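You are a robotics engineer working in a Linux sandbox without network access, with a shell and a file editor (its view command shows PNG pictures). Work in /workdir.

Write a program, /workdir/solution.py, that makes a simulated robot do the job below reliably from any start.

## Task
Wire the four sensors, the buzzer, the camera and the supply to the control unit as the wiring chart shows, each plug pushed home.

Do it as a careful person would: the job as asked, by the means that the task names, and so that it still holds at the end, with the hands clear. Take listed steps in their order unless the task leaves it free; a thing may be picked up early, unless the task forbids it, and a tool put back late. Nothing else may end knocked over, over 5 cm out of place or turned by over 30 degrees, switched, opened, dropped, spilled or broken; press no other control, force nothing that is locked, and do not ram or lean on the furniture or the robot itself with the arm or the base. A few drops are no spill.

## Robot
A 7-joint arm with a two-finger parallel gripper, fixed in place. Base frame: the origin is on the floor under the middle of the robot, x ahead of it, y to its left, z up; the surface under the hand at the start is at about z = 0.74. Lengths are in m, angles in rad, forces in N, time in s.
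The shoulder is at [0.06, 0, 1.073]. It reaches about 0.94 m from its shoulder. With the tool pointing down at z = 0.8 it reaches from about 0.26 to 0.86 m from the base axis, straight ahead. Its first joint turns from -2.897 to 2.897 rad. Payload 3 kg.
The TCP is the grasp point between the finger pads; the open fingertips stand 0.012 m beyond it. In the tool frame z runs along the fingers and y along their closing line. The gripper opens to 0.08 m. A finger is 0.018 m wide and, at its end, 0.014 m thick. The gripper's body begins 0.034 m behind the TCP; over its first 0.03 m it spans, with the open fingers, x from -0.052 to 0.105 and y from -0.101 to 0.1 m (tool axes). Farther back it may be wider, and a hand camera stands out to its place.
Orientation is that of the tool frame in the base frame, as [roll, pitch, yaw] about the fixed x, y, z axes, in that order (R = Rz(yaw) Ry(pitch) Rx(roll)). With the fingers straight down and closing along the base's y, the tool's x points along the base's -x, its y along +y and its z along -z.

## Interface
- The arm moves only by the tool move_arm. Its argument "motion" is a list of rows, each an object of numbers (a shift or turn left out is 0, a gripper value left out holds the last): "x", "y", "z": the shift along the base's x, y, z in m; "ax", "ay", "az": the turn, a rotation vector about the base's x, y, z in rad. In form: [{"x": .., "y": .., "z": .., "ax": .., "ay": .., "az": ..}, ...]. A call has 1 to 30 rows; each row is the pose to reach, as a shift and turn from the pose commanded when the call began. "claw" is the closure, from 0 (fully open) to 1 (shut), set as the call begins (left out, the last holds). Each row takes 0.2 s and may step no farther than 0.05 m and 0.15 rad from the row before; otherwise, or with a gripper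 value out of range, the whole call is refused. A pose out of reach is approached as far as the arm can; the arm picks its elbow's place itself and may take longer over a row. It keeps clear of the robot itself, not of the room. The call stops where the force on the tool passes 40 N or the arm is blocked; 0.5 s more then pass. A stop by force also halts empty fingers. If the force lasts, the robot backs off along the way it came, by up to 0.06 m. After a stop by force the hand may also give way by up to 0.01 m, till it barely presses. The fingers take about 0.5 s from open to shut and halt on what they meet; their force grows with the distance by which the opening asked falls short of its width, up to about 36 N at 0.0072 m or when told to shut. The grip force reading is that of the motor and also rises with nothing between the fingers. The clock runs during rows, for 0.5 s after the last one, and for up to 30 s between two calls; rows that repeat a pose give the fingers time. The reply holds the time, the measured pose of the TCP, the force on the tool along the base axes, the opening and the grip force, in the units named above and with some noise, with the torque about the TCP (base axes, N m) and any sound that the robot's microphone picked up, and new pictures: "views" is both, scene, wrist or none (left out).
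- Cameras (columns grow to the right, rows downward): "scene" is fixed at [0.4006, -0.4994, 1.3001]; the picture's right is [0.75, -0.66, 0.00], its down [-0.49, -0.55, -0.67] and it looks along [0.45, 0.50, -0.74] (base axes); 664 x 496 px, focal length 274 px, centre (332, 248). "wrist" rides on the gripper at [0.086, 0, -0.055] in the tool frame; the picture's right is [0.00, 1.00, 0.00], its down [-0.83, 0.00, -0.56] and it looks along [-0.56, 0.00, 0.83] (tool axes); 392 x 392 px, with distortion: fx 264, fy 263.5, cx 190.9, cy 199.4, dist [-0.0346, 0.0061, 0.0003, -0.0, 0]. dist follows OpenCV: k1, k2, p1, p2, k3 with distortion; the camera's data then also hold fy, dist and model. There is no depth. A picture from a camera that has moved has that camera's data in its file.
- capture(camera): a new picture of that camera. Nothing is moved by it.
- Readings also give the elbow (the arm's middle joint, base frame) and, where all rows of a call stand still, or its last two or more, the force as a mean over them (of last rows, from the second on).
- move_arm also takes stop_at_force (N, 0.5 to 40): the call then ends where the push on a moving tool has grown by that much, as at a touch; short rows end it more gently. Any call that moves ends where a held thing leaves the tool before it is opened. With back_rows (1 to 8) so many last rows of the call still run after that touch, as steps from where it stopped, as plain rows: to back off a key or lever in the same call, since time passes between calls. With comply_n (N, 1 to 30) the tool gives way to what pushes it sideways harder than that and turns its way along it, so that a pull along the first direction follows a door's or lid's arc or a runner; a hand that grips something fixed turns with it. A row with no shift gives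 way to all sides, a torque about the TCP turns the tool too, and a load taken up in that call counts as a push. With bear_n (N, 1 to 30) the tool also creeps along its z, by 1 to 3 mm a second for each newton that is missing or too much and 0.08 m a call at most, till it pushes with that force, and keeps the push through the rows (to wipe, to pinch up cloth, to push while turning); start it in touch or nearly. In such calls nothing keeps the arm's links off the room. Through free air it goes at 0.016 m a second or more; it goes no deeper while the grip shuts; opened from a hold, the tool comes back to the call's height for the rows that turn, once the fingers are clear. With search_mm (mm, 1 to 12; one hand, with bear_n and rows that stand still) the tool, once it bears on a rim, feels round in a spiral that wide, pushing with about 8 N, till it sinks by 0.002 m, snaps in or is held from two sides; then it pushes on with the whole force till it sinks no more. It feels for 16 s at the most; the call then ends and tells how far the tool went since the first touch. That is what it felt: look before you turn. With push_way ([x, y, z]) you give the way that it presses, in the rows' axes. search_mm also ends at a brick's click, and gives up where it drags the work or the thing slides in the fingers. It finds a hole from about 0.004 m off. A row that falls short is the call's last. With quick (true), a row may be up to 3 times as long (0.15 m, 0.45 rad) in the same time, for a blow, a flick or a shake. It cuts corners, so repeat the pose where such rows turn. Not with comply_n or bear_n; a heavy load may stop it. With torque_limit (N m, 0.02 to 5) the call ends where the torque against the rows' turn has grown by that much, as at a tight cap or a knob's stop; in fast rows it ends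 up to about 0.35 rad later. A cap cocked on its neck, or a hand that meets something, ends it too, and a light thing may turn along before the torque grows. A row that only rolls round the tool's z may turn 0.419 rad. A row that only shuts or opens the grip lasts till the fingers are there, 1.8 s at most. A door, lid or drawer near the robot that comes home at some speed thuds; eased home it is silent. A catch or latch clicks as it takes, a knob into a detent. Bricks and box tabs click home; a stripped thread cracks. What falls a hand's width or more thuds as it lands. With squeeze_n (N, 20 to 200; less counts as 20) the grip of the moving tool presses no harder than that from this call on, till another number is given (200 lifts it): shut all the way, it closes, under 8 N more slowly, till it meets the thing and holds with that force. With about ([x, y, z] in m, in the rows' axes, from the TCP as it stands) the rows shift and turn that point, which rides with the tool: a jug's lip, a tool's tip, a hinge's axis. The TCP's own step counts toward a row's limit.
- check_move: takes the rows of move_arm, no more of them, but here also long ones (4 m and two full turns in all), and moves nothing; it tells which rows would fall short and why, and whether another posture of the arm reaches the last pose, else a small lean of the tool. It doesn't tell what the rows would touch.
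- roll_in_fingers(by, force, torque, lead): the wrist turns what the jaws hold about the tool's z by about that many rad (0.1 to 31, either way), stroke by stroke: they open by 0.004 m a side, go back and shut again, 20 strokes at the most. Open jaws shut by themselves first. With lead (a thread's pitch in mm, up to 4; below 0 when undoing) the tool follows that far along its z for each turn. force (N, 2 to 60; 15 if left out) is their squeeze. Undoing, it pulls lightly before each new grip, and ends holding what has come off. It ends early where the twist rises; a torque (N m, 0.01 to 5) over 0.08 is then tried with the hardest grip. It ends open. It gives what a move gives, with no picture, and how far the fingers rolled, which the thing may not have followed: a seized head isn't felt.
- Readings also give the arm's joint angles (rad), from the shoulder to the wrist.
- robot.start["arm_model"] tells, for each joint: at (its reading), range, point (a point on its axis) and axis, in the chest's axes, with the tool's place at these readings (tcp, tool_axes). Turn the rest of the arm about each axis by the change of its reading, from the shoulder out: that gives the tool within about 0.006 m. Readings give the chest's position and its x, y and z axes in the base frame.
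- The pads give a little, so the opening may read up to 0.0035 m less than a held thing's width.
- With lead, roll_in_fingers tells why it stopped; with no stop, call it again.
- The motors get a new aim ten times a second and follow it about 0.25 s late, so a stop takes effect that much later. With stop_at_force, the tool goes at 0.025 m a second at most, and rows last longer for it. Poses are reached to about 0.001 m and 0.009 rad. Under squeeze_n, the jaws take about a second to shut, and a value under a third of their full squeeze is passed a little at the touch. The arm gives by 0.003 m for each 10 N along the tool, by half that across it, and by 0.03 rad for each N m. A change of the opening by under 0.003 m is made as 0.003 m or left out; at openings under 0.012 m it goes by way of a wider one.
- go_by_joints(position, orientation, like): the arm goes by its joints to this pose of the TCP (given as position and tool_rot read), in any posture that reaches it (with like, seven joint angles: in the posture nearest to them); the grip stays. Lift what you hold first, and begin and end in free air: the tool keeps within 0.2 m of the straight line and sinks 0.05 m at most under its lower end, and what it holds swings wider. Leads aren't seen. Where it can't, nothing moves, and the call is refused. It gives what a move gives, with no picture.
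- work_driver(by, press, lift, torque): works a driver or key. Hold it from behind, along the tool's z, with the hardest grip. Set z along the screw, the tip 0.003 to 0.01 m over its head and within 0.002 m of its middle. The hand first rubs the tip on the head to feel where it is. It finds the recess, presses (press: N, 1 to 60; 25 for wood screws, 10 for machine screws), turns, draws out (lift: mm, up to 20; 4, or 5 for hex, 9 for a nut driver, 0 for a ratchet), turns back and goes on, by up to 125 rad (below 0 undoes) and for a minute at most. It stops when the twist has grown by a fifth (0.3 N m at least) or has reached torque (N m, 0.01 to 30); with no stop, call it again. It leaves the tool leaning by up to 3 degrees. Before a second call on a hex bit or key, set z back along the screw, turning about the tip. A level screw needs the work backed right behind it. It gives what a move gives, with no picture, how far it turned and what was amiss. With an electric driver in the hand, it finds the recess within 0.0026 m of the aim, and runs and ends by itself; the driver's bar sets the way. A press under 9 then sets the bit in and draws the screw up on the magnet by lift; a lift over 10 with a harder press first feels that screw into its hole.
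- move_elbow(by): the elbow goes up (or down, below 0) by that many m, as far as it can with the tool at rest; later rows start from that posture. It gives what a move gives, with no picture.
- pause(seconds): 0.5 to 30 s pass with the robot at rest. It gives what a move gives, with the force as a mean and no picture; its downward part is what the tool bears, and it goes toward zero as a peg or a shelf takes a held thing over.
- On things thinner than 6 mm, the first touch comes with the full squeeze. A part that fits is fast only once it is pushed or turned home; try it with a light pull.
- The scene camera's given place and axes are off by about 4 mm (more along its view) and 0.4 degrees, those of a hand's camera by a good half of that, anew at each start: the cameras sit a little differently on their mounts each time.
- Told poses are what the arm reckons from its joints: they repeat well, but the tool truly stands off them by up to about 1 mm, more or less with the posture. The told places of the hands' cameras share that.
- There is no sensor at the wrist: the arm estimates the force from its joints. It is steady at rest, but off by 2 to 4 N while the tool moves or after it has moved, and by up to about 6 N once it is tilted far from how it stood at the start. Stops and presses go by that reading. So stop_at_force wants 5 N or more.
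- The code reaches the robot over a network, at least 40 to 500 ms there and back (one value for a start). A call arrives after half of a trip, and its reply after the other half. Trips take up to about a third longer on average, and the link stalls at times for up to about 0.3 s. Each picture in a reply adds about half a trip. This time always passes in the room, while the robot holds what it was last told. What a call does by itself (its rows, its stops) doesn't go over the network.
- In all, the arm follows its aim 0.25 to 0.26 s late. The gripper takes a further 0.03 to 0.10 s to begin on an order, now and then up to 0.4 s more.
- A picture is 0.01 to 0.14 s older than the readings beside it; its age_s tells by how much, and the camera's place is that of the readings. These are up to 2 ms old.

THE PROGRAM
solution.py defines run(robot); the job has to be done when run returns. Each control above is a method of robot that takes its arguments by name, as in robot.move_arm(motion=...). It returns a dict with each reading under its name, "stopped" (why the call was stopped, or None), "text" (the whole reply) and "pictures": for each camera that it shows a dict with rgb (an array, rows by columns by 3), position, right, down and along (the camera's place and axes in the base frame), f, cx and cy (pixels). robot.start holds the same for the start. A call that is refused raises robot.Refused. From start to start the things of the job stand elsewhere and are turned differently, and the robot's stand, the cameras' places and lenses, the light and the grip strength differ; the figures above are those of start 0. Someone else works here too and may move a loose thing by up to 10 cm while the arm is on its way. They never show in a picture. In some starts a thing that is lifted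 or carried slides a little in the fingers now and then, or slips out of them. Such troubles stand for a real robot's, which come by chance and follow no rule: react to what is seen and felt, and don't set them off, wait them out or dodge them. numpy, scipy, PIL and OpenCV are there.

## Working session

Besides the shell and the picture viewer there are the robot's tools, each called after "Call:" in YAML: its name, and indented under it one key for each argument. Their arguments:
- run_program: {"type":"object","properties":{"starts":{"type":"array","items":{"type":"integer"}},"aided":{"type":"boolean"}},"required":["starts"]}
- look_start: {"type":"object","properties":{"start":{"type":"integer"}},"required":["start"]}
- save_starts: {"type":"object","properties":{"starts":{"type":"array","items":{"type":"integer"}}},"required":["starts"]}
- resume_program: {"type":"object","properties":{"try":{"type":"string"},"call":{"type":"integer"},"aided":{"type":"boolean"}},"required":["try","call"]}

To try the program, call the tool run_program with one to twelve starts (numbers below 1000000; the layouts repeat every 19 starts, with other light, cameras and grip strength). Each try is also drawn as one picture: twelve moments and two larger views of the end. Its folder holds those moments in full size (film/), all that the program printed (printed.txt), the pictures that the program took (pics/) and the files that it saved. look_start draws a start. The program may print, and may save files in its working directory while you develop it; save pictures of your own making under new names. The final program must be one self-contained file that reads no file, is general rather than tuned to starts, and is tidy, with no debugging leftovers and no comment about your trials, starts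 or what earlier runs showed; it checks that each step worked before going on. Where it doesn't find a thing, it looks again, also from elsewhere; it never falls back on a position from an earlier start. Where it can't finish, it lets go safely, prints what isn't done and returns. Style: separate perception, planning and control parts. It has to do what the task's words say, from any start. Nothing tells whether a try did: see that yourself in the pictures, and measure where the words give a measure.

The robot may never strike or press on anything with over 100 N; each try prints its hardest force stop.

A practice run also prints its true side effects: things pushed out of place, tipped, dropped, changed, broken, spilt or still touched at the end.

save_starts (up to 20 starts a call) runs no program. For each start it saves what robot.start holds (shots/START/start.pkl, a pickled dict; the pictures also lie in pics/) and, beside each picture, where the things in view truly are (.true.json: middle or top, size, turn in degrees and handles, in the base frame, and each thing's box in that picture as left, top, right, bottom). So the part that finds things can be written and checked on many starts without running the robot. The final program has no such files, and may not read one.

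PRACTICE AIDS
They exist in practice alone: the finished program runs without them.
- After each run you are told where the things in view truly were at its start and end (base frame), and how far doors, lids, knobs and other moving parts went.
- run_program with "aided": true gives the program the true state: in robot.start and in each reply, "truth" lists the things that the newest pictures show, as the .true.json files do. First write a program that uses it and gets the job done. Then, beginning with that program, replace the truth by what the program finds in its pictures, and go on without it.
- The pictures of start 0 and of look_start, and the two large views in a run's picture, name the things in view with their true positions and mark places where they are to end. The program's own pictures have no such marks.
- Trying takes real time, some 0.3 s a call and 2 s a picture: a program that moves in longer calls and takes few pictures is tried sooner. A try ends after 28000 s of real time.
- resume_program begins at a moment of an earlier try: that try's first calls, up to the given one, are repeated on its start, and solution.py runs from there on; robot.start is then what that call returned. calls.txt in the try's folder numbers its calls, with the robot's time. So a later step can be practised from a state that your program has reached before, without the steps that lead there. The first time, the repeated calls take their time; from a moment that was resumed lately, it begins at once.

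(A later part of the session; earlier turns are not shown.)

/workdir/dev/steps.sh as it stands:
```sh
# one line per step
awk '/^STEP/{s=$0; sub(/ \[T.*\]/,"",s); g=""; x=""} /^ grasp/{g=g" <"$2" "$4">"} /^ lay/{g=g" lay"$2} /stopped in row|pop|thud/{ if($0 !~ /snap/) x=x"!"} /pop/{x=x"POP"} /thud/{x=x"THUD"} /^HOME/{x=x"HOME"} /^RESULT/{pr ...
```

```bash
cd /workdir; ls; ls runs | tail -15; wc -l parts/*; sh dev/steps.sh 014_start12 | sed 's/ #[0-9]*//; s/,8.0)/)/g; s/  */ /g' | cut -c1-220
```

```text
__pycache__
dev
old
parts
pics
runs
shots
solution.py
start0
tmp
013_start16
013_start18
013_start6
014_start12
014_start14
014_start35
014_start41
014_start42
014_start45
014_start46
014_start47
014_start48
014_start49
014_start51
014_start53
   59 parts/00_head.py
   48 parts/10_camera.py
  137 parts/20_row.py
  229 parts/30_plugs.py
  174 parts/40_cords.py
  132 parts/50_grasp.py
  252 parts/55_order.py
  122 parts/60_arm.py
   65 parts/70_eyes.py
  112 parts/80_hands.py
  151 parts/90_job.py
 1481 total
1 ev 0 aside black(119,179) h14 s0.70 <plug 0.00> lay(220,159) ok
2 ev 2 aside yellow(76,122) h20 s0.70 <plug 0.87> lay(220,72) ok
3 ev 4 aside yellow(67,73) h20 s0.72 <plug 0.14> lay(220,23) ok
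4 ev 6 aside yellow(192,128) h17 s0.73 <cord 3.80> lay(220,98) ! ok
5 ev 9 sensor D black(57,15) h16 s0.69 <plug 0.00> ok
6 ev 11 unit D black(46,-35) h17 s0.52 <plug 2.42> ! FAIL
7 ev 14 unit D black(44,-36) h11 s0.47 <reversed 5.02> ! FAIL
8 ev 17 unit D black(44,-36) h8 s0.47 <plug 4.58> ok
9 ev 20 sensor C black(140,224) h11 s0.72 <plug 0.00> ok
10 ev 23 unit C black(165,135) h-10 s0.64 <plug 3.33> ok
11 ev 27 unit A black(105,292) h58 s0.73 <plug 0.00> ok
12 ev 30 sensor A black(135,335) h61 s0.75 <plug 0.00> ok
13 ev 33 sensor B black(141,-175) h-50 s0.72 <plug 0.00> ok
14 ev 35 unit B black(136,-73) h-85 s0.61 <plug 0.18> ok
15 ev 37 aside blue(129,-303) h9 s0.85 <plug 0.02> lay(220,-313) ok
16 ev 40 supply red(71,-35) h-68 s0.71 <cord 24.40> lay(100,-55) !!! FAIL
17 ev 43 supply red(93,-23) h-85 s0.60 <cord 22.42> lay(110,-73) !! ok
18 ev 46 supply red(89,-15) h-79 s0.64 <cord 15.71> lay(110,-55) ok
19 ev 49 supply red(70,-33) h-57 s0.53 doubt 0.20 <plug 0.75> lay(66,-31) !!! FAIL
20 ev 53 supply red(19,37) h104 s0.00 doubt 0.37 <cord 11.55> lay(230,167) !!! ok
21 ev 57 unit BUZZ blue(212,-305) h34 s0.87 <plug 0.08> ok
22 ev 61 buzzer blue(99,-327) h-73 s0.77 <plug 0.26> ok
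23 ev 65 supply red(20,83) h21 s0.00 doubt 0.45 <cord 14.59> lay(110,-17) !!!! FAIL
24 ev 69 camera yellow(217,16) h-0 s0.71 <cord 3.80> lay(230,-24) ! ok
25 ev 73 camera yellow(230,-24) h-0 s0.83 <cord 13.80> lay(160,-14) ! ok
26 ev 77 camera yellow(159,-15) h-3 s0.82 <plug 0.06> ok
27 ev 80 unit CAM yellow(250,44) h107 s0.68 <cord 14.80> lay(240,-66) !! ok
28 ev 83 unit CAM yellow(236,-66) h107 s0.75 <plug 0.29> ok
29 ev 86 supply red(190,44,12.0) h127 s0.61 doubt 0.12 <plug 0.69> lay(189,44,13.5) !!!! FAIL
30 ev 89 supply red(103,171) h89 s0.00 <cord 20.09> lay(210,201) !!! FAIL
31 ev 93 supply red(107,162) h89 s0.00 doubt 0.27 <cord 21.62> lay(210,202) !!! FAIL
32 ev 97 supply red(116,165) h100 s0.00 <cord 24.40> lay(210,235) !!! FAIL
33 ev 101 supply red(121,153) h132 s0.00 doubt 0.49 <cord 23.68> FAIL
34 ev 105 supply red(121,159) h119 s0.00 doubt 0.28 FAIL
35 ev 109 supply red(123,157) h123 s0.00 doubt 0.20 <cord 25.00> ! FAIL
36 ev 113 supply red(125,157) h125 s0.00 doubt 0.61 FAIL
37 ev 117 supply red(123,161) h119 s0.00 doubt 0.73 FAIL
38 ev 121 supply red(124,157) h124 s0.00 doubt 0.62 FAIL
39 ev 125 supply red(125,156) h126 s0.00 doubt 0.78 FAIL
40 ev 129 supply red(123,161) h119 s0.00 doubt 0.69 FAIL
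41 ev 133 supply red(123,154) h125 s0.00 doubt 0.82 FAIL
42 ev 137 supply red(127,151) h134 s0.00 doubt 0.93 FAIL
43 ev 141 supply red(125,157) h126 s0.00 doubt 0.61 FAIL
44 ev 145 supply red(123,161) h118 s0.00 doubt 0.61 FAIL
45 ev 149 supply red(126,157) h126 s0.00 doubt 0.72 FAIL
46 ev 153 supply red(125,153) h129 s0.00 doubt 0.76 FAIL
47 ev 157 supply red(125,155) h128 s0.00 doubt 0.86 FAIL
48 ev 161 supply red(123,162) h118 s0.00 doubt 0.66 FAIL
sim 2376.4 real time 4082 cpu 169
```

```bash
cd /workdir; cat parts/00_head.py parts/90_job.py
```

```text
"""Wire a parking aid: seven leads, fourteen plugs, each pushed home.

Perception finds the row of sockets, the plugs and the run of the cords in the
pictures of the hand camera. Planning chooses the next lead, its plug and the
grip. Control moves the arm and checks each step by sight, feel and sound.
"""
import functools
import itertools
import re
from dataclasses import dataclass, field, replace

import cv2
import numpy as np
from scipy import ndimage, optimize
from scipy.spatial.transform import Rotation

# ---------------------------------------------------------------------------
# The job and the shapes of its parts (m)
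# ---------------------------------------------------------------------------

# The sockets as they stand in their row, with their spacing to the left of its middle.
SOCKETS = {
    'sensor A': 0.345, 'sensor B': 0.290, 'sensor C': 0.235, 'sensor D': 0.180,
    'unit A': 0.114, 'unit B': 0.076, 'unit C': 0.038, 'unit D': 0.0,
    'unit BUZZ': -0.038, 'unit CAM': -0.076, 'unit 12V': -0.114,
    'buzzer': -0.187, 'camera': -0.257, 'supply': -0.336,
}
# The wiring chart: the colour of the lead, its left socket and its right socket.
CHART = [
    ('black', 'sensor A', 'unit A'), ('black', 'sensor B', 'unit B'),
    ('black', 'sensor C', 'unit C'), ('black', 'sensor D', 'unit D'),
    ('blue', 'unit BUZZ', 'buzzer'), ('yellow', 'unit CAM', 'camera'),
    ('red', 'unit 12V', 'supply'),
]
TABLE_Z = 0.74
TABLE_EDGE = 0.32                   # from the front of the devices
SOCKET_HEIGHT = 0.034
RING_INNER, RING_OUTER = 0.0032, 0.0096
DEVICE_HEIGHT = 0.056
BODY_HALF_LENGTH, BODY_HALF_WIDTH = 0.015, 0.008
PLUG_HALF_LENGTH = 0.025            # from the middle to the pin's tip, or to where the cord begins
CORD_LENGTH, CORD_RADIUS = 0.38, 0.002
CAMERA_IN_TOOL = np.array([0.086, 0.0, -0.055])
FINGER_HALF_WIDTH, FINGER_THICKNESS, FINGER_TIP = 0.009, 0.014, 0.012
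COLOURS = ('black', 'blue', 'yellow', 'red')
UP = np.array([0.0, 0.0, 1.0])


def ahead(heading):
    return np.array([np.cos(heading), np.sin(heading), 0.0])


def left_of(heading):
    return np.array([-np.sin(heading), np.cos(heading), 0.0])


def wrap(angle):
    return (angle + np.pi) % (2 * np.pi) - np.pi



# ---------------------------------------------------------------------------
# The job
# ---------------------------------------------------------------------------

class Wiring:
    """Keeps what has been plugged in, and works through the chart: look, plan one step, do it."""
    MOST_STEPS = 48
    MOST_CLEARINGS = 9
    SURE = 0.3                  # the most doubt about a lead that is acted on

    def __init__(self, arm, eyes):
        self.arm, self.eyes, self.row = arm, eyes, eyes.row
        self.hands = Hands(arm, self.row)
        self.seated = {}
        self.earlier = []       # the leads as they were last known
        self.failures = []      # grasps that came to nothing
        self.misses = []        # plugs that a step failed on, as they lay
        self.clearings = 0      # plugs laid aside since one last went in
        self.detours = 0        # how often in a row a plug meant for its socket was laid aside instead
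        self.found_out = 0      # how many plugs were seen to have come out again

    def open_sockets(self):
        return [name for _, *names in CHART for name in names if name not in self.seated]

    def setbacks(self, plug):
        return sum(plug.distance(missed) < 0.015 for missed in self.misses)

    def leads_in(self, sights):
        """The unfinished leads in these views, and whether all of them show whole and unmistakably."""
        leads, wanted = [], 0
        for colour in COLOURS:
            wires = [names for shade, *names in CHART if shade == colour and not set(names) <= set(self.seated)]
            anchors = [self.seated[name] for names in wires for name in names if name in self.seated]
            earlier = [lead for lead in self.earlier if lead.colour == colour]
            leads += find_leads(sights, colour, len(wires), anchors, earlier) if wires else []
            wanted += len(wires)
        return leads, len(leads) == wanted and all(lead.plugs[1].score and lead.doubt < self.SURE for lead in leads)

    def survey(self):
        """Check the seated plugs and find the loose ones, with a second look from elsewhere if need be."""
        sights = self.eyes.overhead([-0.27, -0.09, 0.09, 0.27], list(self.seated.values()))
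        for name in [name for name in self.seated if seen_empty([sight.view for sight in sights], self.row, name)]:
            del self.seated[name]
            self.found_out += 1
        leads, clear = self.leads_in(sights)
        if not clear:
            sights += self.eyes.overhead([-0.34, -0.18, 0.0, 0.18, 0.34], list(self.seated.values()), 0.21, 0.31)
            leads, clear = self.leads_in(sights)
        self.arm.straighten()
        self.earlier = [lead for lead in leads if lead.doubt < self.SURE] + ([] if clear else self.earlier[:7])
        stacked = {pair for pair in itertools.permutations(leads, 2) if lies_on(sights, *pair)}
        return Layout(self.row, leads, self.seated, stacked)

    def grasps_for(self, step, layout):
        """Look closely at the plug of this step; the ways to grip it, the best first."""
        plug, seated = step.plug, list(self.seated.values())
        others = [other for other in layout.loose if other is not plug]
        sights, grasps = [], []
        for quarters in ([1, 0], [-1]):
            sights += self.eyes.around(plug, seated, quarters)
            if not sights:
                continue
            close = fit_plug(sights, plug)
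            found = plug.score > 0 and close.score > 0.47 and close.distance(plug) < 0.012
            grasps = ranked(body_grasps(sights, close, others, seated), self.failures) if found else []
            if len(sights) > 1 and grasps and grasps[0].cost < 1:
                return grasps
        if len(sights) > 1 and (grasps or plug.score == 0 or self.setbacks(plug)):
            cords = [lead.cords[0] for lead in layout.leads if lead is not step.lead]
            grasps += ranked(cord_grasps(sights, plug, step.lead.cord_of(plug), cords, seated), self.failures)
        return sorted(grasps, key=lambda grasp: grasp.cost)

    def remember(self, step, plug):
        """Note where the plug of this step is now."""
        plugs = tuple(plug if old is step.plug else old for old in step.lead.plugs)
        self.earlier = [replace(lead, plugs=plugs) if lead is step.lead else lead for lead in self.earlier]

    def plug_in(self, step, grasp):
        if not (self.hands.pick(grasp) and self.hands.plug_in(grasp, step.socket)):
            return False
        self.seated[step.socket] = seated_plug(self.row, step.socket, step.plug.colour)
        self.remember(step, self.seated[step.socket])
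        self.clearings = self.detours = 0
        return True

    def lay_aside(self, step, grasp, layout):
        heading = grasp.plug.heading
        if grasp.kind != 'cord':
            heading = self.row.heading + np.clip(wrap(heading - self.row.heading), -1.3, 1.3)
        lift = 0.02 + 0.025 * min(self.detours, 2)      # higher each time, to shake off what hangs on
        self.clearings += 1
        self.detours = self.detours + 1 if step.socket else 0
        for place in layout.free_places(step, heading)[0][:40:2]:
            if self.arm.reaches((grasp.position, grasp.axes), self.hands.laying_pose(grasp, place, heading)):
                if not (self.hands.pick(grasp) and self.hands.lay_down(grasp, place, heading, lift)):
                    return False
                self.remember(step, Plug(step.plug.colour, place, heading))
                return True
        return False

    def carry_out(self, step, layout):
        """Plug the step's plug in if it can be gripped for that, else lay it aside; tells whether that worked."""
        arm = self.arm
        plugging = step.socket and (step.lead in layout.untouched or step.lead.doubt < self.SURE or self.detours > 1)

        @functools.lru_cache(None)
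        def socket_in_reach(lean):
            return arm.reaches((self.row.point(0.018, self.row.sides[step.socket], SOCKET_HEIGHT + 0.01),
                                tool_axes(self.row.heading, lean)))

        tested = []
        for grasp in self.grasps_for(step, layout):
            inserting = plugging and grasp.kind == 'plug'
            if grasp.cost > 25 or len(tested) > 30:
                break
            if inserting and not socket_in_reach(grasp.lean):
                continue
            if any(np.allclose(grasp.axes, other.axes) and grasp.kind != 'cord' for other in tested):
                continue
            tested.append(grasp)
            if arm.reaches((grasp.position, grasp.axes)):
                if self.plug_in(step, grasp) if inserting else self.lay_aside(step, grasp, layout):
                    return True
                self.failures.append(grasp)
                break
        return False

    def work(self):
        """Returns what is not done."""
        idle = 0
        for _ in range(self.MOST_STEPS):
            layout = self.survey()
            step = layout.next_step(self.setbacks, self.clearings < self.MOST_CLEARINGS)
            idle = 0 if step else idle + 1
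            if not self.open_sockets() or idle > 2:
                break
            if step and not self.carry_out(step, layout):
                self.misses.append(step.plug)
        unsure = []
        if self.arm.sounds.count('pop') > self.found_out:
            unsure = [name for name, plug in self.seated.items() if not self.hands.press_again(plug)]
        return [f'no plug in {name}' for name in self.open_sockets()] + [f'{name} may be loose' for name in unsure]


def run(robot):
    arm = Arm(robot)
    eyes = Eyes(arm)
    undone = Wiring(arm, eyes).work() if eyes.find_row() else ['the sockets were not found']
    print('Not done: ' + ', '.join(undone) + '.' if undone else 'All fourteen plugs are home.')
```

```bash
cd /workdir; cat parts/40_cords.py parts/50_grasp.py parts/55_order.py
```

```text
# ---------------------------------------------------------------------------
# Perception: cords and whole leads
# ---------------------------------------------------------------------------

CORD_STEP = 0.005
UNTRACED = 18.0             # the cost of a run of cord that the pictures do not support


@dataclass(eq=False)
class Lead:
    """Two plugs, each with the run of the cord from its tail on. A seated plug comes first."""
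    plugs: tuple
    cords: tuple
    doubt: float = 0.0      # near 1 if the second plug might as well belong to another lead

    @property
    def colour(self):
        return self.plugs[0].colour

    def cord_of(self, plug):
        return self.cords[self.plugs.index(plug)]

    def partner_of(self, plug):
        return self.plugs[1 - self.plugs.index(plug)]


class Trace:
    """Smooth curves grown from a plug's tail along cord of its colour, as they appear on the table's level."""
    BEAM = 700
    BENDS = np.radians([-26, -17, -10, -4, 0, 4, 10, 17, 26])

    def __init__(self, sight, plug):
        self.sight, self.level = sight, sight.row.table + CORD_RADIUS
        hidden = np.max([mask for colour, mask in sight.masks.items() if colour != plug.colour], axis=0)
        misfit = (1 - sight.masks[plug.colour]) * (1 - 0.65 * np.maximum(hidden, 0.6 * (1 - sight.valid)))
        self.misfit = cv2.GaussianBlur(misfit, (0, 0), 0.7)
        nudges = lattice([-0.0015, 0, 0.0015], [-0.0015, 0, 0.0015], [-0.15, 0, 0.15])
        self.steps = [(self.start(plug) + nudges, np.zeros(len(nudges)), None)]
        while len(self.steps) * CORD_STEP < CORD_LENGTH + 0.035:
            self.steps.append(self.grow(*self.steps[-1][:2]))

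    def start(self, plug):
        """Where the cord leaves this plug and which way."""
        view = self.sight.view
        tail, beyond = view.on_level(view.project([plug.tail, plug.tail - 0.01 * plug.axis]), self.level)
        return np.r_[tail[:2], np.arctan2(*(beyond - tail)[1::-1])]

    def grow(self, ends, costs):
        """The best curves one step longer: their ends (x, y, heading), costs and parents."""
        heading = ends[:, None, 2] + self.BENDS
        run = CORD_STEP * np.stack([np.cos(heading), np.sin(heading), 0 * heading], -1)
        tips = np.c_[ends[:, :2], np.full(len(ends), self.level)][:, None] + run
        seen = np.mean([self.sight.view.sample(self.misfit, points, 0.6) for points in (tips, tips - run / 2)], axis=0)
        grown = (costs[:, None] + 1.5 * seen ** 2 + 2.0 * self.BENDS ** 2).ravel()
        states = np.dstack([tips[..., :2], heading]).reshape(-1, 3)
        order = np.argsort(grown)
        cells = np.round(states[order] / [0.002, 0.002, 0.12]).astype(np.int64) @ [1 << 24, 1 << 12, 1]
        kept = order[np.sort(np.unique(cells, return_index=True)[1])[:self.BEAM]]
        return states[kept], grown[kept], kept // len(self.BENDS)

    def curve(self, step=int(CORD_LENGTH / CORD_STEP), index=0):
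        """One of the curves; if none is named, the best of a cord's length."""
        points = []
        for ends, _, parents in self.steps[step::-1]:
            points.append([*ends[index, :2], self.level])
            index = None if parents is None else parents[index]
        return np.array(points[::-1])

    def link(self, other):
        """How badly the picture fits one cord that ends at the other plug, and that cord."""
        goal, best = self.start(other), (UNTRACED, None)
        for step in range(int((CORD_LENGTH - 0.06) / CORD_STEP), len(self.steps)):
            ends, costs, _ = self.steps[step]
            total = (costs + np.sum(((ends[:, :2] - goal[:2]) / 0.005) ** 2, axis=1)
                     + (wrap(ends[:, 2] - goal[2] - np.pi) / 0.4) ** 2
                     + ((step * CORD_STEP - CORD_LENGTH) / 0.015) ** 2)
            if total.min() < best[0]:
                best = (total.min(), self.curve(step, total.argmin()))
        return best


def nearest_sights(sights, point):
    return sorted(sights, key=lambda sight: abs(sight.row.side(sight.view.place) - sight.row.side(point)))


def join(plugs, traces, i, j):
    """The cost of taking two plugs for one lead, going by the cord, and that lead."""
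    links = [trace.link(plugs[j]) for trace in traces[i]]
    links += [(cost, cord[::-1]) for cost, cord in (trace.link(plugs[i]) for trace in traces[j]) if cord is not None]
    cost, cord = min(links, key=lambda link: link[0])
    cords = (traces[i][0].curve(), traces[j][0].curve()) if cord is None else (cord, cord[::-1])
    return cost, Lead((plugs[i], plugs[j]), cords)


def with_unseen_plug(plug, cord):
    """The lead of a lone plug, with a second plug supposed at the far end of its cord."""
    heading = np.arctan2(*(cord[-1] - cord[-3])[1::-1])
    middle = cord[-1] + PLUG_HALF_LENGTH * ahead(heading) + (BODY_HALF_WIDTH - CORD_RADIUS) * UP
    return Lead((plug, Plug(plug.colour, middle, heading, score=0.0)), (cord, cord[::-1]))


def surprise(lead, earlier):
    """How far the lead differs from the most similar one of the last look, or else from one with its ends together."""
    def moved(plug, before):
        return min(plug.distance(before) / 0.02, 1.0)

    return min([3.0 * sum(map(moved, lead.plugs, ends)) for other in earlier for ends in (other.plugs, other.plugs[::-1])],
               default=3.0 * float(ramp(Plug.distance(*lead.plugs), 0.06, 0.09)))


def find_leads(sights, colour, count, anchors, earlier):
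    """Up to `count` leads of this colour. `anchors` are the seated plugs whose partners are loose."""
    plugs = [*anchors, *loose_plugs(sights, colour)[:2 * count - len(anchors) + 2]]
    traces = [[Trace(sight, plug) for sight in nearest_sights(sights, plug.middle)[:2]] for plug in plugs]
    options = {(i, j): join(plugs, traces, i, j) for i, j in itertools.combinations(range(len(plugs)), 2)
               if j >= len(anchors)}
    options.update({(i, i): (UNTRACED - 4, with_unseen_plug(plug, traces[i][0].curve())) for i, plug in enumerate(plugs)})
    costs = {key: cost + surprise(lead, earlier) + sum(np.clip(40 * (0.62 - plug.score), -6, 8) for plug in lead.plugs)
             for key, (cost, lead) in options.items()}

    @functools.lru_cache(None)
    def match(free, wanted, banned=None):
        if not wanted or not free:
            return 2.0 * UNTRACED * wanted, ()
        first = min(free)
        ways = [] if first < len(anchors) else [match(free - {first}, wanted, banned)]
        for key in [(first, other) for other in free if (first, other) in costs and (first, other) != banned]:
            cost, rest = match(free - set(key), wanted - 1, banned)
            ways.append((cost + costs[key], (key, *rest)))
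        return min(ways, default=(np.inf, ()))

    everything = frozenset(range(len(plugs)))
    total, keys = match(everything, count)
    return [replace(options[key][1], doubt=float(np.exp((total - match(everything, count, key)[0]) / 3))) for key in keys]


def crossings(first, second):
    """The indices of those pieces of the first curve that cross the second."""
    def straddles(a, b):
        run, offset = np.diff(a, axis=0)[:, None], b[None] - a[:-1, None]
        sign = np.sign(run[..., 0] * offset[..., 1] - run[..., 1] * offset[..., 0])
        return sign[:, 1:] != sign[:, :-1]

    return np.flatnonzero((straddles(first, second) & straddles(second, first).T).any(1))


def lies_on(sights, upper, lower):
    """Whether one lead lies on another: a coloured cord is interrupted where it passes underneath."""
    shown, other = (upper, lower) if lower.colour == 'black' else (lower, upper)
    if shown.colour == 'black':
        return False
    cord = shown.cords[0]
    for k in crossings(cord, other.cords[0]):
        sight = nearest_sights(sights, shown.plugs[0].middle)[0]
        piece = cord[max(k - 3, 0):k + 5]
        if sight.row.out(piece).max() > TABLE_EDGE - 0.01:
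            continue
        glow = sight.view.sample(sight.masks[shown.colour] * sight.view.rgb.max(2), np.linspace(piece[:-1], piece[1:], 5))
        if (glow.min() < 0.55 * glow.max()) == (shown is lower):
            return True
    return False


def locate_cord(sights, colour, point, heading):
    """Where close views agree on a piece of cord near this point, and how well they support it."""
    shifts = lattice(np.arange(-0.012, 0.0121, 0.001), np.arange(0, 0.031, 0.002))
    places = point + shifts[:, :1] * left_of(heading) + shifts[:, 1:] * UP
    pieces = places[:, None] + np.linspace(-0.008, 0.008, 7)[:, None] * ahead(heading)
    support = np.min([sight.view.sample(np.maximum(sight.masks[colour], 0.7 * (1 - sight.valid)), pieces, 0.7).mean(1)
                      for sight in sights], axis=0)
    best = np.argmax(support - 25 * np.abs(shifts[:, 0]) - 12 * shifts[:, 1])
    return places[best], support[best]

# ---------------------------------------------------------------------------
# Planning: the grip
# ---------------------------------------------------------------------------

NEAREST_REACH = 0.38        # nearer to the robot's axis the arm has no room to turn the hand


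def tool_axes(heading, lean=0.0, roll=0.0):
    """The tool with its fingers down and its camera facing `heading`, tipped forward by `lean`."""
    upright = np.column_stack([-ahead(heading), left_of(heading), -UP])
    return (Rotation.from_rotvec(roll * ahead(heading))
            * Rotation.from_rotvec(-lean * left_of(heading))).as_matrix() @ upright


# The underside of the gripper's body and camera, and the fingers at their usual opening, in the tool frame.
HAND_POINTS = np.vstack([lattice(np.linspace(-0.045, 0.045, 5), np.linspace(-0.1, 0.1, 15), [-0.034]),
                         lattice([0.065, 0.085, 0.105], np.linspace(-0.045, 0.045, 7), [-0.036])])
FINGER_POINTS = lattice([-FINGER_HALF_WIDTH, 0, FINGER_HALF_WIDTH], [-0.025, -0.012, 0.012, 0.025],
                        [FINGER_TIP, 0, -0.015])


def intrusion(row, seated, position, axes):
    """How deep the hand at this pose reaches into the table, the devices or a seated plug; below 0 if clear."""
    points = position + np.vstack([HAND_POINTS, FINGER_POINTS]) @ axes.T
    out, side, height = row.out(points), row.side(points), points[:, 2] - row.table
    depths = [np.min([0.002 - out, DEVICE_HEIGHT - height, 0.39 - np.abs(side)], axis=0),
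              0.02 - height[:len(HAND_POINTS)], 0.001 - height]
    for plug in seated:
        depths.append(np.min([0.042 - out, SOCKET_HEIGHT + 0.01 - height,
                              0.011 - np.abs(side - row.side(plug.middle))], axis=0))
    return np.concatenate(depths).max()


@dataclass
class Grasp:
    plug: Plug
    kind: str               # 'plug' is fit for plugging in; 'reversed' and 'cord' only serve to move the plug
    position: np.ndarray
    axes: np.ndarray
    opening: float
    turn: float             # of the hand against the plug's heading
    lean: float             # of the hand once the plug is level
    cost: float

    def hand_for(self, middle, heading):
        """The pose of the tool that brings the held plug level to this place."""
        axes = tool_axes(heading + self.turn, self.lean)
        return middle - axes @ ((self.plug.middle - self.position) @ self.axes), axes


class Surroundings:
    """The room around a plug as cubes of 2 mm, along its pin, to its left and above the table."""
    PITCH = 0.002

    def __init__(self, sights, plug, others):
        table = sights[0].row.table
        self.along, self.across, self.height = (np.arange(low, high + 1e-6, self.PITCH) for low, high
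                                                in ((-0.06, 0.06), (-0.036, 0.036), (0.002, 0.044)))
        cubes = lattice(self.along, self.across, self.height)
        points = Plug(plug.colour, np.r_[plug.middle[:2], table], plug.heading).points(cubes)
        shape = (len(self.along), len(self.across), len(self.height))
        self.filled = ramp(clutter(sights, plug, points.reshape(*shape, 3)), 0.3, 0.7).reshape(shape)
        for other in others:
            offset = np.abs((points - other.middle) @ np.array([other.axis, left_of(other.heading), UP]).T)
            self.filled[(offset < [BODY_HALF_LENGTH, BODY_HALF_WIDTH, BODY_HALF_WIDTH]).all(1).reshape(shape)] = 1

    def volume(self, along, across, lowest):
        """What fills the box within these bounds, in cubic millimetres."""
        def share(values, low, high):
            return np.clip(np.minimum(values - low, high - values) / self.PITCH + 0.5, 0, 1)
        return 8 * np.einsum('ijk,i,j,k->', self.filled, share(self.along, *along),
                             share(self.across, *across), share(self.height, lowest, 1.0), optimize=True)

    def in_the_way(self, offset, opening, tip):
        """What fingers that come down here would meet, or shut in between them."""
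        reach = opening / 2 + FINGER_THICKNESS + 0.001
        along = (offset - FINGER_HALF_WIDTH - 0.002, offset + FINGER_HALF_WIDTH + 0.001)
        return self.volume(along, (-reach, reach), tip)


def body_grasps(sights, plug, others, seated):
    """Ways to grip the plug by its body."""
    row = sights[0].row
    room = Surroundings(sights, plug, others)
    stances = [('plug', 0.0, lean, 2 * abs(lean - 0.21)) for lean in np.radians([12, 16, 7, 2])]
    stances += [('reversed', np.pi, lean, 1.5 + abs(lean)) for lean in np.radians([0, 12, -12])]
    for offset, opening, rise in itertools.product([-0.006, -0.009, -0.003, 0.0], [0.026, 0.021], [0.0095, 0.0115]):
        grip = plug.middle + offset * plug.axis
        blocked = room.in_the_way(offset, opening, grip[2] + rise - FINGER_TIP - row.table + 0.001)
        awkward = 100 * abs(offset + 0.006) + 0.3 * (opening < 0.025) + 0.3 * (rise > 0.01)
        for (kind, turn, lean, bother), roll in itertools.product(stances, np.radians([0, -7, 7])):
            axes = tool_axes(plug.heading + turn, lean, roll)
            position = grip + rise * Rotation.from_rotvec(roll * ahead(plug.heading + turn)).apply(UP)
            cost = (blocked / 100 + awkward + bother + 4 * abs(roll)
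                    + 1000 * max(intrusion(row, seated, position, axes), 0))
            yield Grasp(plug, kind, position, axes, opening, turn, lean - plug.pitch * np.cos(turn), cost)


def cord_grasps(sights, plug, cord, other_cords, seated):
    """Ways to grip the plug's cord, where that lies free."""
    row = sights[0].row
    flat = replace(plug, middle=np.r_[plug.middle[:2], row.table + BODY_HALF_WIDTH], pitch=0.0)
    beside = np.arange(0.006, 0.025, 0.002)
    cubes = lattice(np.arange(-0.011, 0.012, 0.002), np.r_[-beside, beside], np.arange(0.002, 0.04, 0.002))
    for k in range(3, 26, 2):
        heading = np.arctan2(*(cord[k - 2] - cord[k + 2])[1::-1])
        point, support = locate_cord(sights, plug.colour, cord[k], heading)
        tip = max(point[2] - 0.014, row.table)
        points = Plug(plug.colour, np.r_[point[:2], tip], heading).points(cubes)
        filled = np.min([sight.view.sample(sight.things, points[None], 1.0) for sight in sights], axis=0)
< truncated lines 286-319 >
... of the lead to a socket; without one, lay it aside, at least `least_out` from the devices."""
    lead: Lead
    plug: Plug
    socket: str = None
    least_out: float = 0.1


def wired_curve(row, sockets):
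    """Roughly how the cord between two sockets will lie."""
    left, right = (row.sides[name] for name in sockets)
    depth = np.sqrt(max((CORD_LENGTH / 2) ** 2 - (0.6 * (left - right)) ** 2, 0.002))
    angle = np.linspace(0, np.pi, 60)[:, None]
    return row.point(0.035 + depth * np.sin(angle), (left + right + (left - right) * np.cos(angle)) / 2, CORD_RADIUS)


def within(curve, point):
    """How far the point lies inside the area that the curve spans; below 0 outside."""
    area = cv2.convexHull((1000 * curve[:, :2]).astype(np.float32))
    return cv2.pointPolygonTest(area, tuple(map(float, 1000 * point[:2])), True) / 1000


def shut_in(row, sockets, other):
    """Those plugs of the other lead that the cord between these sockets would lie on or around."""
    loop = np.vstack([wired_curve(row, sockets), *map(row.socket, sockets)])
    return [plug for plug in other.plugs if row.out(plug.middle) < PARKING - 0.013 and within(loop, plug.middle) > -0.028]


def swept(row, lead, sockets, other):
    """Those plugs of the other lead that this lead's cord would be drawn over on its way to these sockets."""
    area = np.vstack([wired_curve(row, sockets), *map(row.socket, sockets), *[plug.middle for plug in lead.plugs]])
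    return [plug for plug in other.plugs if row.out(plug.middle) < PARKING - 0.06 and within(area, plug.middle) > -0.03]


def passes_over(plug, place, lead):
    """Whether the plug, on its way to this place, passes over its partner or the partner's end of the cord."""
    partner = lead.partner_of(plug)
    strand = np.vstack([partner.middle + 0.1 * partner.axis, lead.cord_of(partner)[:30]])
    return len(crossings(np.array([plug.middle, place]), strand)) > 0


def bend(cord, shifts, stages=7):
    """How a springy cord lies as the plug at its first end makes each shift: shifts by stages by points by 2."""
    run = np.diff(cord[::2, :2], axis=0)
    length = np.linalg.norm(run, axis=1).mean()
    modes = np.array([np.sin(k * np.linspace(0, np.pi, len(run))) / k for k in (1, 2, 3, 4)])
    headings = [np.tile(np.arctan2(run[:, 1], run[:, 0]), (len(shifts), 1))]
    for _ in range(stages):     # the least bending that leaves the far end nearly where it is
        effect = length * np.stack([-np.sin(headings[-1]), np.cos(headings[-1])], 1) @ modes.T
        pull = np.linalg.solve(effect @ effect.transpose(0, 2, 1) + 7e-4 * np.eye(2), -shifts[:, :2, None] / stages)
        headings.append(headings[-1] + (pull * effect).sum(1) @ modes)
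    headings = np.stack(headings, 1)
    return (cord[0, :2] + np.linspace(0, 1, stages + 1)[:, None, None] * shifts[:, None, None, :2]
            + length * np.cumsum(np.stack([np.cos(headings), np.sin(headings)], -1), axis=2))


def shoves(row, shapes, points):
    """How far a cord that goes through these shapes shoves each point, in all and outward: shifts by points."""
    along = (shapes[:, :-1, 4:] - shapes[:, :-1, 2:-2])[:, :, ::2] / (4 * CORD_STEP)
    shapes = shapes[:, :, 3:-1:2]
    moves = np.diff(shapes, axis=1)
    moves -= along * (along * moves).sum(-1, keepdims=True)
    to_come = np.cumsum(moves[:, ::-1], axis=1)[:, ::-1].reshape(len(shapes), -1, 2)
    offsets = points[:, :2] - shapes[:, :-1].reshape(len(shapes), -1, 1, 2)
    far = np.linalg.norm(to_come, axis=-1, keepdims=True)
    met = ((offsets ** 2).sum(-1) < 0.02 ** 2) & (np.einsum('skpd,skd->skp', offsets, to_come) > -0.005 * far)
    return (met * far).max(1), (met * (to_come @ -ahead(row.heading)[:2])[..., None]).max(1)


def fall_risk(out):
    return 8 * ramp(out, BRINK, TABLE_EDGE - 0.01)


def from_left_to_right(row, lead):
    """The lead's plugs in the order in which they can go into their sockets without twisting the cord."""
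    def turning(cord):
        run = np.diff(cord, axis=0)
        return wrap(np.diff(np.arctan2(run[:, 1], run[:, 0]))).sum()

    cord = np.vstack([lead.plugs[0].middle, lead.cords[0], lead.plugs[1].middle])
    turn = (turning(lead.cords[0]) - turning(lead.cords[1])) / 2
    if abs(turn) > np.pi / 2 and not len(crossings(cord[:len(cord) // 2 - 1], cord[len(cord) // 2 + 1:])):
        return lead.plugs if turn > 0 else lead.plugs[::-1]
    facing = np.arctan2(*(sum(plug.axis for plug in lead.plugs) + 0.5 * ahead(row.heading))[1::-1])
    return sorted(lead.plugs, key=lambda plug: -plug.middle @ left_of(facing))


class Layout:
    """What lies where on the table, and which step follows from that."""

    def __init__(self, row, leads, seated, stacked):
        """`seated` gives the plug in each filled socket; `stacked` holds pairs of an upper and a lower lead."""
        self.row, self.leads, self.seated, self.stacked = row, leads, seated, stacked
        self.untouched = [lead for lead in leads if lead.plugs[0] not in seated.values()]
        self.loose = [plug for lead in leads for plug in lead.plugs if plug.score > 0 and plug not in seated.values()]
        self.loops = [wired_curve(row, names) for _, *names in CHART if all(name in seated for name in names)]

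    def crowding(self, plug, places, heading):
        """How much other plugs and cords would hinder a grip on this plug at each of the places: 0 to 1.6."""
        def nearness(curves, near, far):
            offset = np.vstack([np.ones((1, 3)) * 9, *curves]) - np.reshape(places, (-1, 1, 3))
            gaps = np.hypot(np.maximum(np.abs(offset @ ahead(heading) + 0.003) - 0.02, 0), offset @ left_of(heading))
            return ramp(gaps.min(1), far, near)

        bodies = [other.points([[-0.012, 0, 0], [0, 0, 0], [0.012, 0, 0]]) for other in self.loose if other is not plug]
        cords = [lead.cord_of(plug)[len(lead.cord_of(plug)) * 2 // 3:] if plug in lead.plugs else lead.cords[0]
                 for lead in self.leads]
        return nearness(bodies, 0.025, 0.045) + 0.6 * nearness(cords + self.loops, 0.012, 0.035)

    def hindrance(self, plug):
        return float(self.crowding(plug, plug.middle, plug.heading)[0]) + 3 * (plug.score == 0)

    def upset(self, step, places):
        """For each place, what the plug's cord would shove on the way, and how it might be shoved off there later."""
        row, costs = self.row, np.zeros(len(places))
        cord, partner = step.lead.cord_of(step.plug), step.lead.partner_of(step.plug)
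        shapes = bend(cord, places - step.plug.middle)
        ends, follows = np.array([1, 4, 7, 10, 13]), np.array([1, 1, 0.9, 0.7, 0.5, 0.3])
        laid = np.concatenate([places[:, None, :2], shapes[:, -1, ends]], axis=1)
        for other in [lead for lead in self.untouched if lead is not step.lead]:
            under = [] if (step.lead, other) in self.stacked else crossings(cord[:2 * shapes.shape[2]:2], other.cords[0])
            carried = 0.8 * np.max(row.out(shapes[:, -1, under]) - row.out(shapes[:, 0, under]), axis=1, initial=0)
            for plug in other.plugs:
                far, outward = shoves(row, shapes, np.vstack([plug.middle, other.cord_of(plug)[2 * ends]]))
                out = row.out(plug.middle)
                costs += 15 * (far * follows ** 2).max(1) + 4 * carried
                costs += fall_risk(out + np.maximum((outward * follows).max(1), carried)) - fall_risk(out)
            to_park = min(row.out(plug.middle) for plug in other.plugs) - PARKING
            if to_park < -0.04:
                later = other.cords[0][1::2, :2] + np.linspace(0, to_park, 12)[:, None, None] * ahead(row.heading)[:2]
                outward = shoves(row, later[None], laid.reshape(-1, 2))[1].reshape(len(places), -1)
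                costs += 0.3 * fall_risk(row.out(places) + (outward * follows).max(1))
                costs += [len(crossings(np.array([place, partner.middle]), other.cords[0])) > 0 for place in places]
        return costs

    def free_places(self, step, heading):
        """Places to lay the plug aside and their costs, the best first: free, near, and with little upset."""
        row, plug = self.row, step.plug
        outs, sides = lattice(np.arange(0.1, FARTHEST + 0.001, 0.01), row.side(plug.middle) + np.arange(-0.14, 0.141, 0.01)).T
        places = row.point(outs[:, None], sides[:, None], BODY_HALF_WIDTH)
        shifts = places - plug.middle
        distances = np.linalg.norm(shifts, axis=1)
        short = step.least_out - outs
        costs = (2.5 * self.crowding(plug, places, heading) + self.upset(step, places)
                 + 5 * distances + 10 * np.abs(shifts @ left_of(plug.heading)) + 3 * (distances < 0.03)
                 + (short > 0.001) * (3 + 15 * short + 10 * (outs < row.out(plug.middle) + 0.03))
                 + 30 * np.maximum(np.abs(sides) - 0.37, 0)
                 + 100 * np.maximum(NEAREST_REACH + 0.02 - np.linalg.norm(places[:, :2], axis=1), 0)
                 + 50 * np.maximum(np.linalg.norm(places - step.lead.partner_of(plug).tail, axis=1) - 0.32, 0))
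        costs += [2 * passes_over(plug, place, step.lead) + sum(within(loop, place) > 0 for loop in self.loops)
                  for place in places]
        order = np.argsort(costs)
        return places[order], costs[order]

    def best_order(self, wires, setbacks):
        """The lead and the line of the chart to begin with, so that the least has to be cleared away in all."""
        row, leads = self.row, self.untouched
        fitting = [(i, j) for i, j in np.ndindex(len(leads), len(wires)) if leads[i].colour == wires[j][0]]
        enclosed = {(i, j): {k for k, other in enumerate(leads) if k != i and shut_in(row, wires[j][1:], other)}
                    for i, j in fitting}
        crossed = {(i, j): {k for k, other in enumerate(leads) if k != i and swept(row, leads[i], wires[j][1:], other)}
                   for i, j in fitting}
        travel = {(i, j): np.mean([row.side(plug.middle) for plug in leads[i].plugs])
                  - np.mean([row.sides[name] for name in wires[j][1:]]) for i, j in fitting}
        effort = [sum(0.5 + 0.5 * self.hindrance(plug) + 3 * (PARKING - row.out(plug.middle))
                      for plug in lead.plugs if row.out(plug.middle) < PARKING - 0.013) for lead in leads]
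        above = [{k for k, other in enumerate(leads) if (other, lead) in self.stacked} for lead in leads]
        trouble = [sum(0.5 * self.hindrance(plug) + setbacks(plug) for plug in lead.plugs) + lead.doubt for lead in leads]

        @functools.lru_cache(None)
        def finish(open_leads, open_wires, cleared):
            ways = []
            for i, j in fitting:
                if i in open_leads and j in open_wires:
                    covered = {k for k in open_leads if above[k] & open_leads}
                    clear = ((enclosed[i, j] | (crossed[i, j] - covered)) & open_leads) - cleared
                    cost = (sum(effort[k] + 2 * (k in covered) for k in clear)
                            + 0.7 * len((crossed[i, j] & covered) - clear - cleared)
                            + 2 * len(above[i] & open_leads) + 15 * travel[i, j] ** 2
                            + trouble[i] * (len(open_leads) == len(leads)))
                    rest = open_leads - {i}
                    ways.append((cost + finish(rest, open_wires - {j}, (cleared | clear) & rest)[0], (i, j)))
            return min(ways, default=(0.0, None))

        i, j = finish(frozenset(range(len(leads))), frozenset(range(len(wires))), frozenset())[1]
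        return leads[i], wires[j][1:]

    def first_plug(self, lead, sockets, setbacks):
        """The left plug belongs in the left socket; that one goes first which need not pass over its partner."""
        plugs = from_left_to_right(self.row, lead)

        def cost(k):
            partner, socket = plugs[1 - k], self.row.socket(sockets[k])
            lead_by = (1 - 2 * k) * (self.row.side(socket) - self.row.side(partner.middle))
            return (60 * max(0.045 - lead_by, 0) + 2 * passes_over(plugs[k], socket, lead)
                    + 5 * np.linalg.norm(partner.tail - socket) + 0.5 * self.hindrance(plugs[k]) + 0.5 * setbacks(plugs[k]))

        k = min((0, 1), key=cost)
        return Step(lead, plugs[k], sockets[k])

    def clearing(self, lead, sockets, setbacks):
        """The step that gets a plug of another lead out of this lead's way, if one is in it."""
        row, options = self.row, []
        for other in [other for other in self.untouched if other is not lead]:
            covered = any((upper, other) in self.stacked for upper in self.untouched)
            needed = shut_in(row, sockets, other)
            helpful = swept(row, lead, sockets, other) if lead in self.untouched and not covered else []
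            plugs = [plug for plug in other.plugs if plug in needed + helpful]
            inner, outer = sorted(other.plugs, key=lambda plug: row.out(plug.middle))
            if outer in plugs and row.out(outer.middle) - row.out(inner.middle) > 0.06 and setbacks(inner) < 2:
                plugs = [inner]     # else the cord would draw the outer plug back
            for plug in plugs:
                step = Step(other, plug, least_out=PARKING)
                cost = self.free_places(step, plug.heading)[1][0] + self.hindrance(plug) + setbacks(plug)
                if setbacks(plug) < 4 and (needed or cost < 4):
                    options.append((cost + 2 * covered - 8 * row.out(plug.middle), step))
        return min(options, key=lambda option: option[0])[1] if options else None

    def rescue(self, setbacks):
        """The step that draws a plug back from the table's edge, if one might slide off."""
        steps = [Step(lead, plug, least_out=PARKING - 0.01) for lead in self.untouched for plug in lead.plugs
                 if self.row.out(plug.middle) > BRINK and plug.score > 0 and setbacks(plug) < 3]
        return max(steps, key=lambda step: self.row.out(step.plug.middle), default=None)

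    def next_step(self, setbacks, may_clear):
        """`setbacks` tells for a plug how often the work on it has failed where it lies."""
        steps = [(Step(lead, lead.plugs[1], names[names[0] in self.seated]), names)
                 for lead in self.leads for _, *names in CHART if lead.plugs[0] in map(self.seated.get, names)]
        if not steps and self.untouched:
            wires = [wire for wire in CHART if not any(name in self.seated for name in wire[1:])]
            lead, names = self.best_order(wires, setbacks)
            steps = [(self.first_plug(lead, names, setbacks), names)]
        if not steps:
            return None
        step, names = min(steps, key=lambda option: setbacks(option[0].plug))
        if not may_clear:
            return step
        rescue, clearing = self.rescue(setbacks), self.clearing(step.lead, names, setbacks)
        if rescue and (clearing or rescue.plug is not step.plug):
            return rescue
        return clearing or step
```

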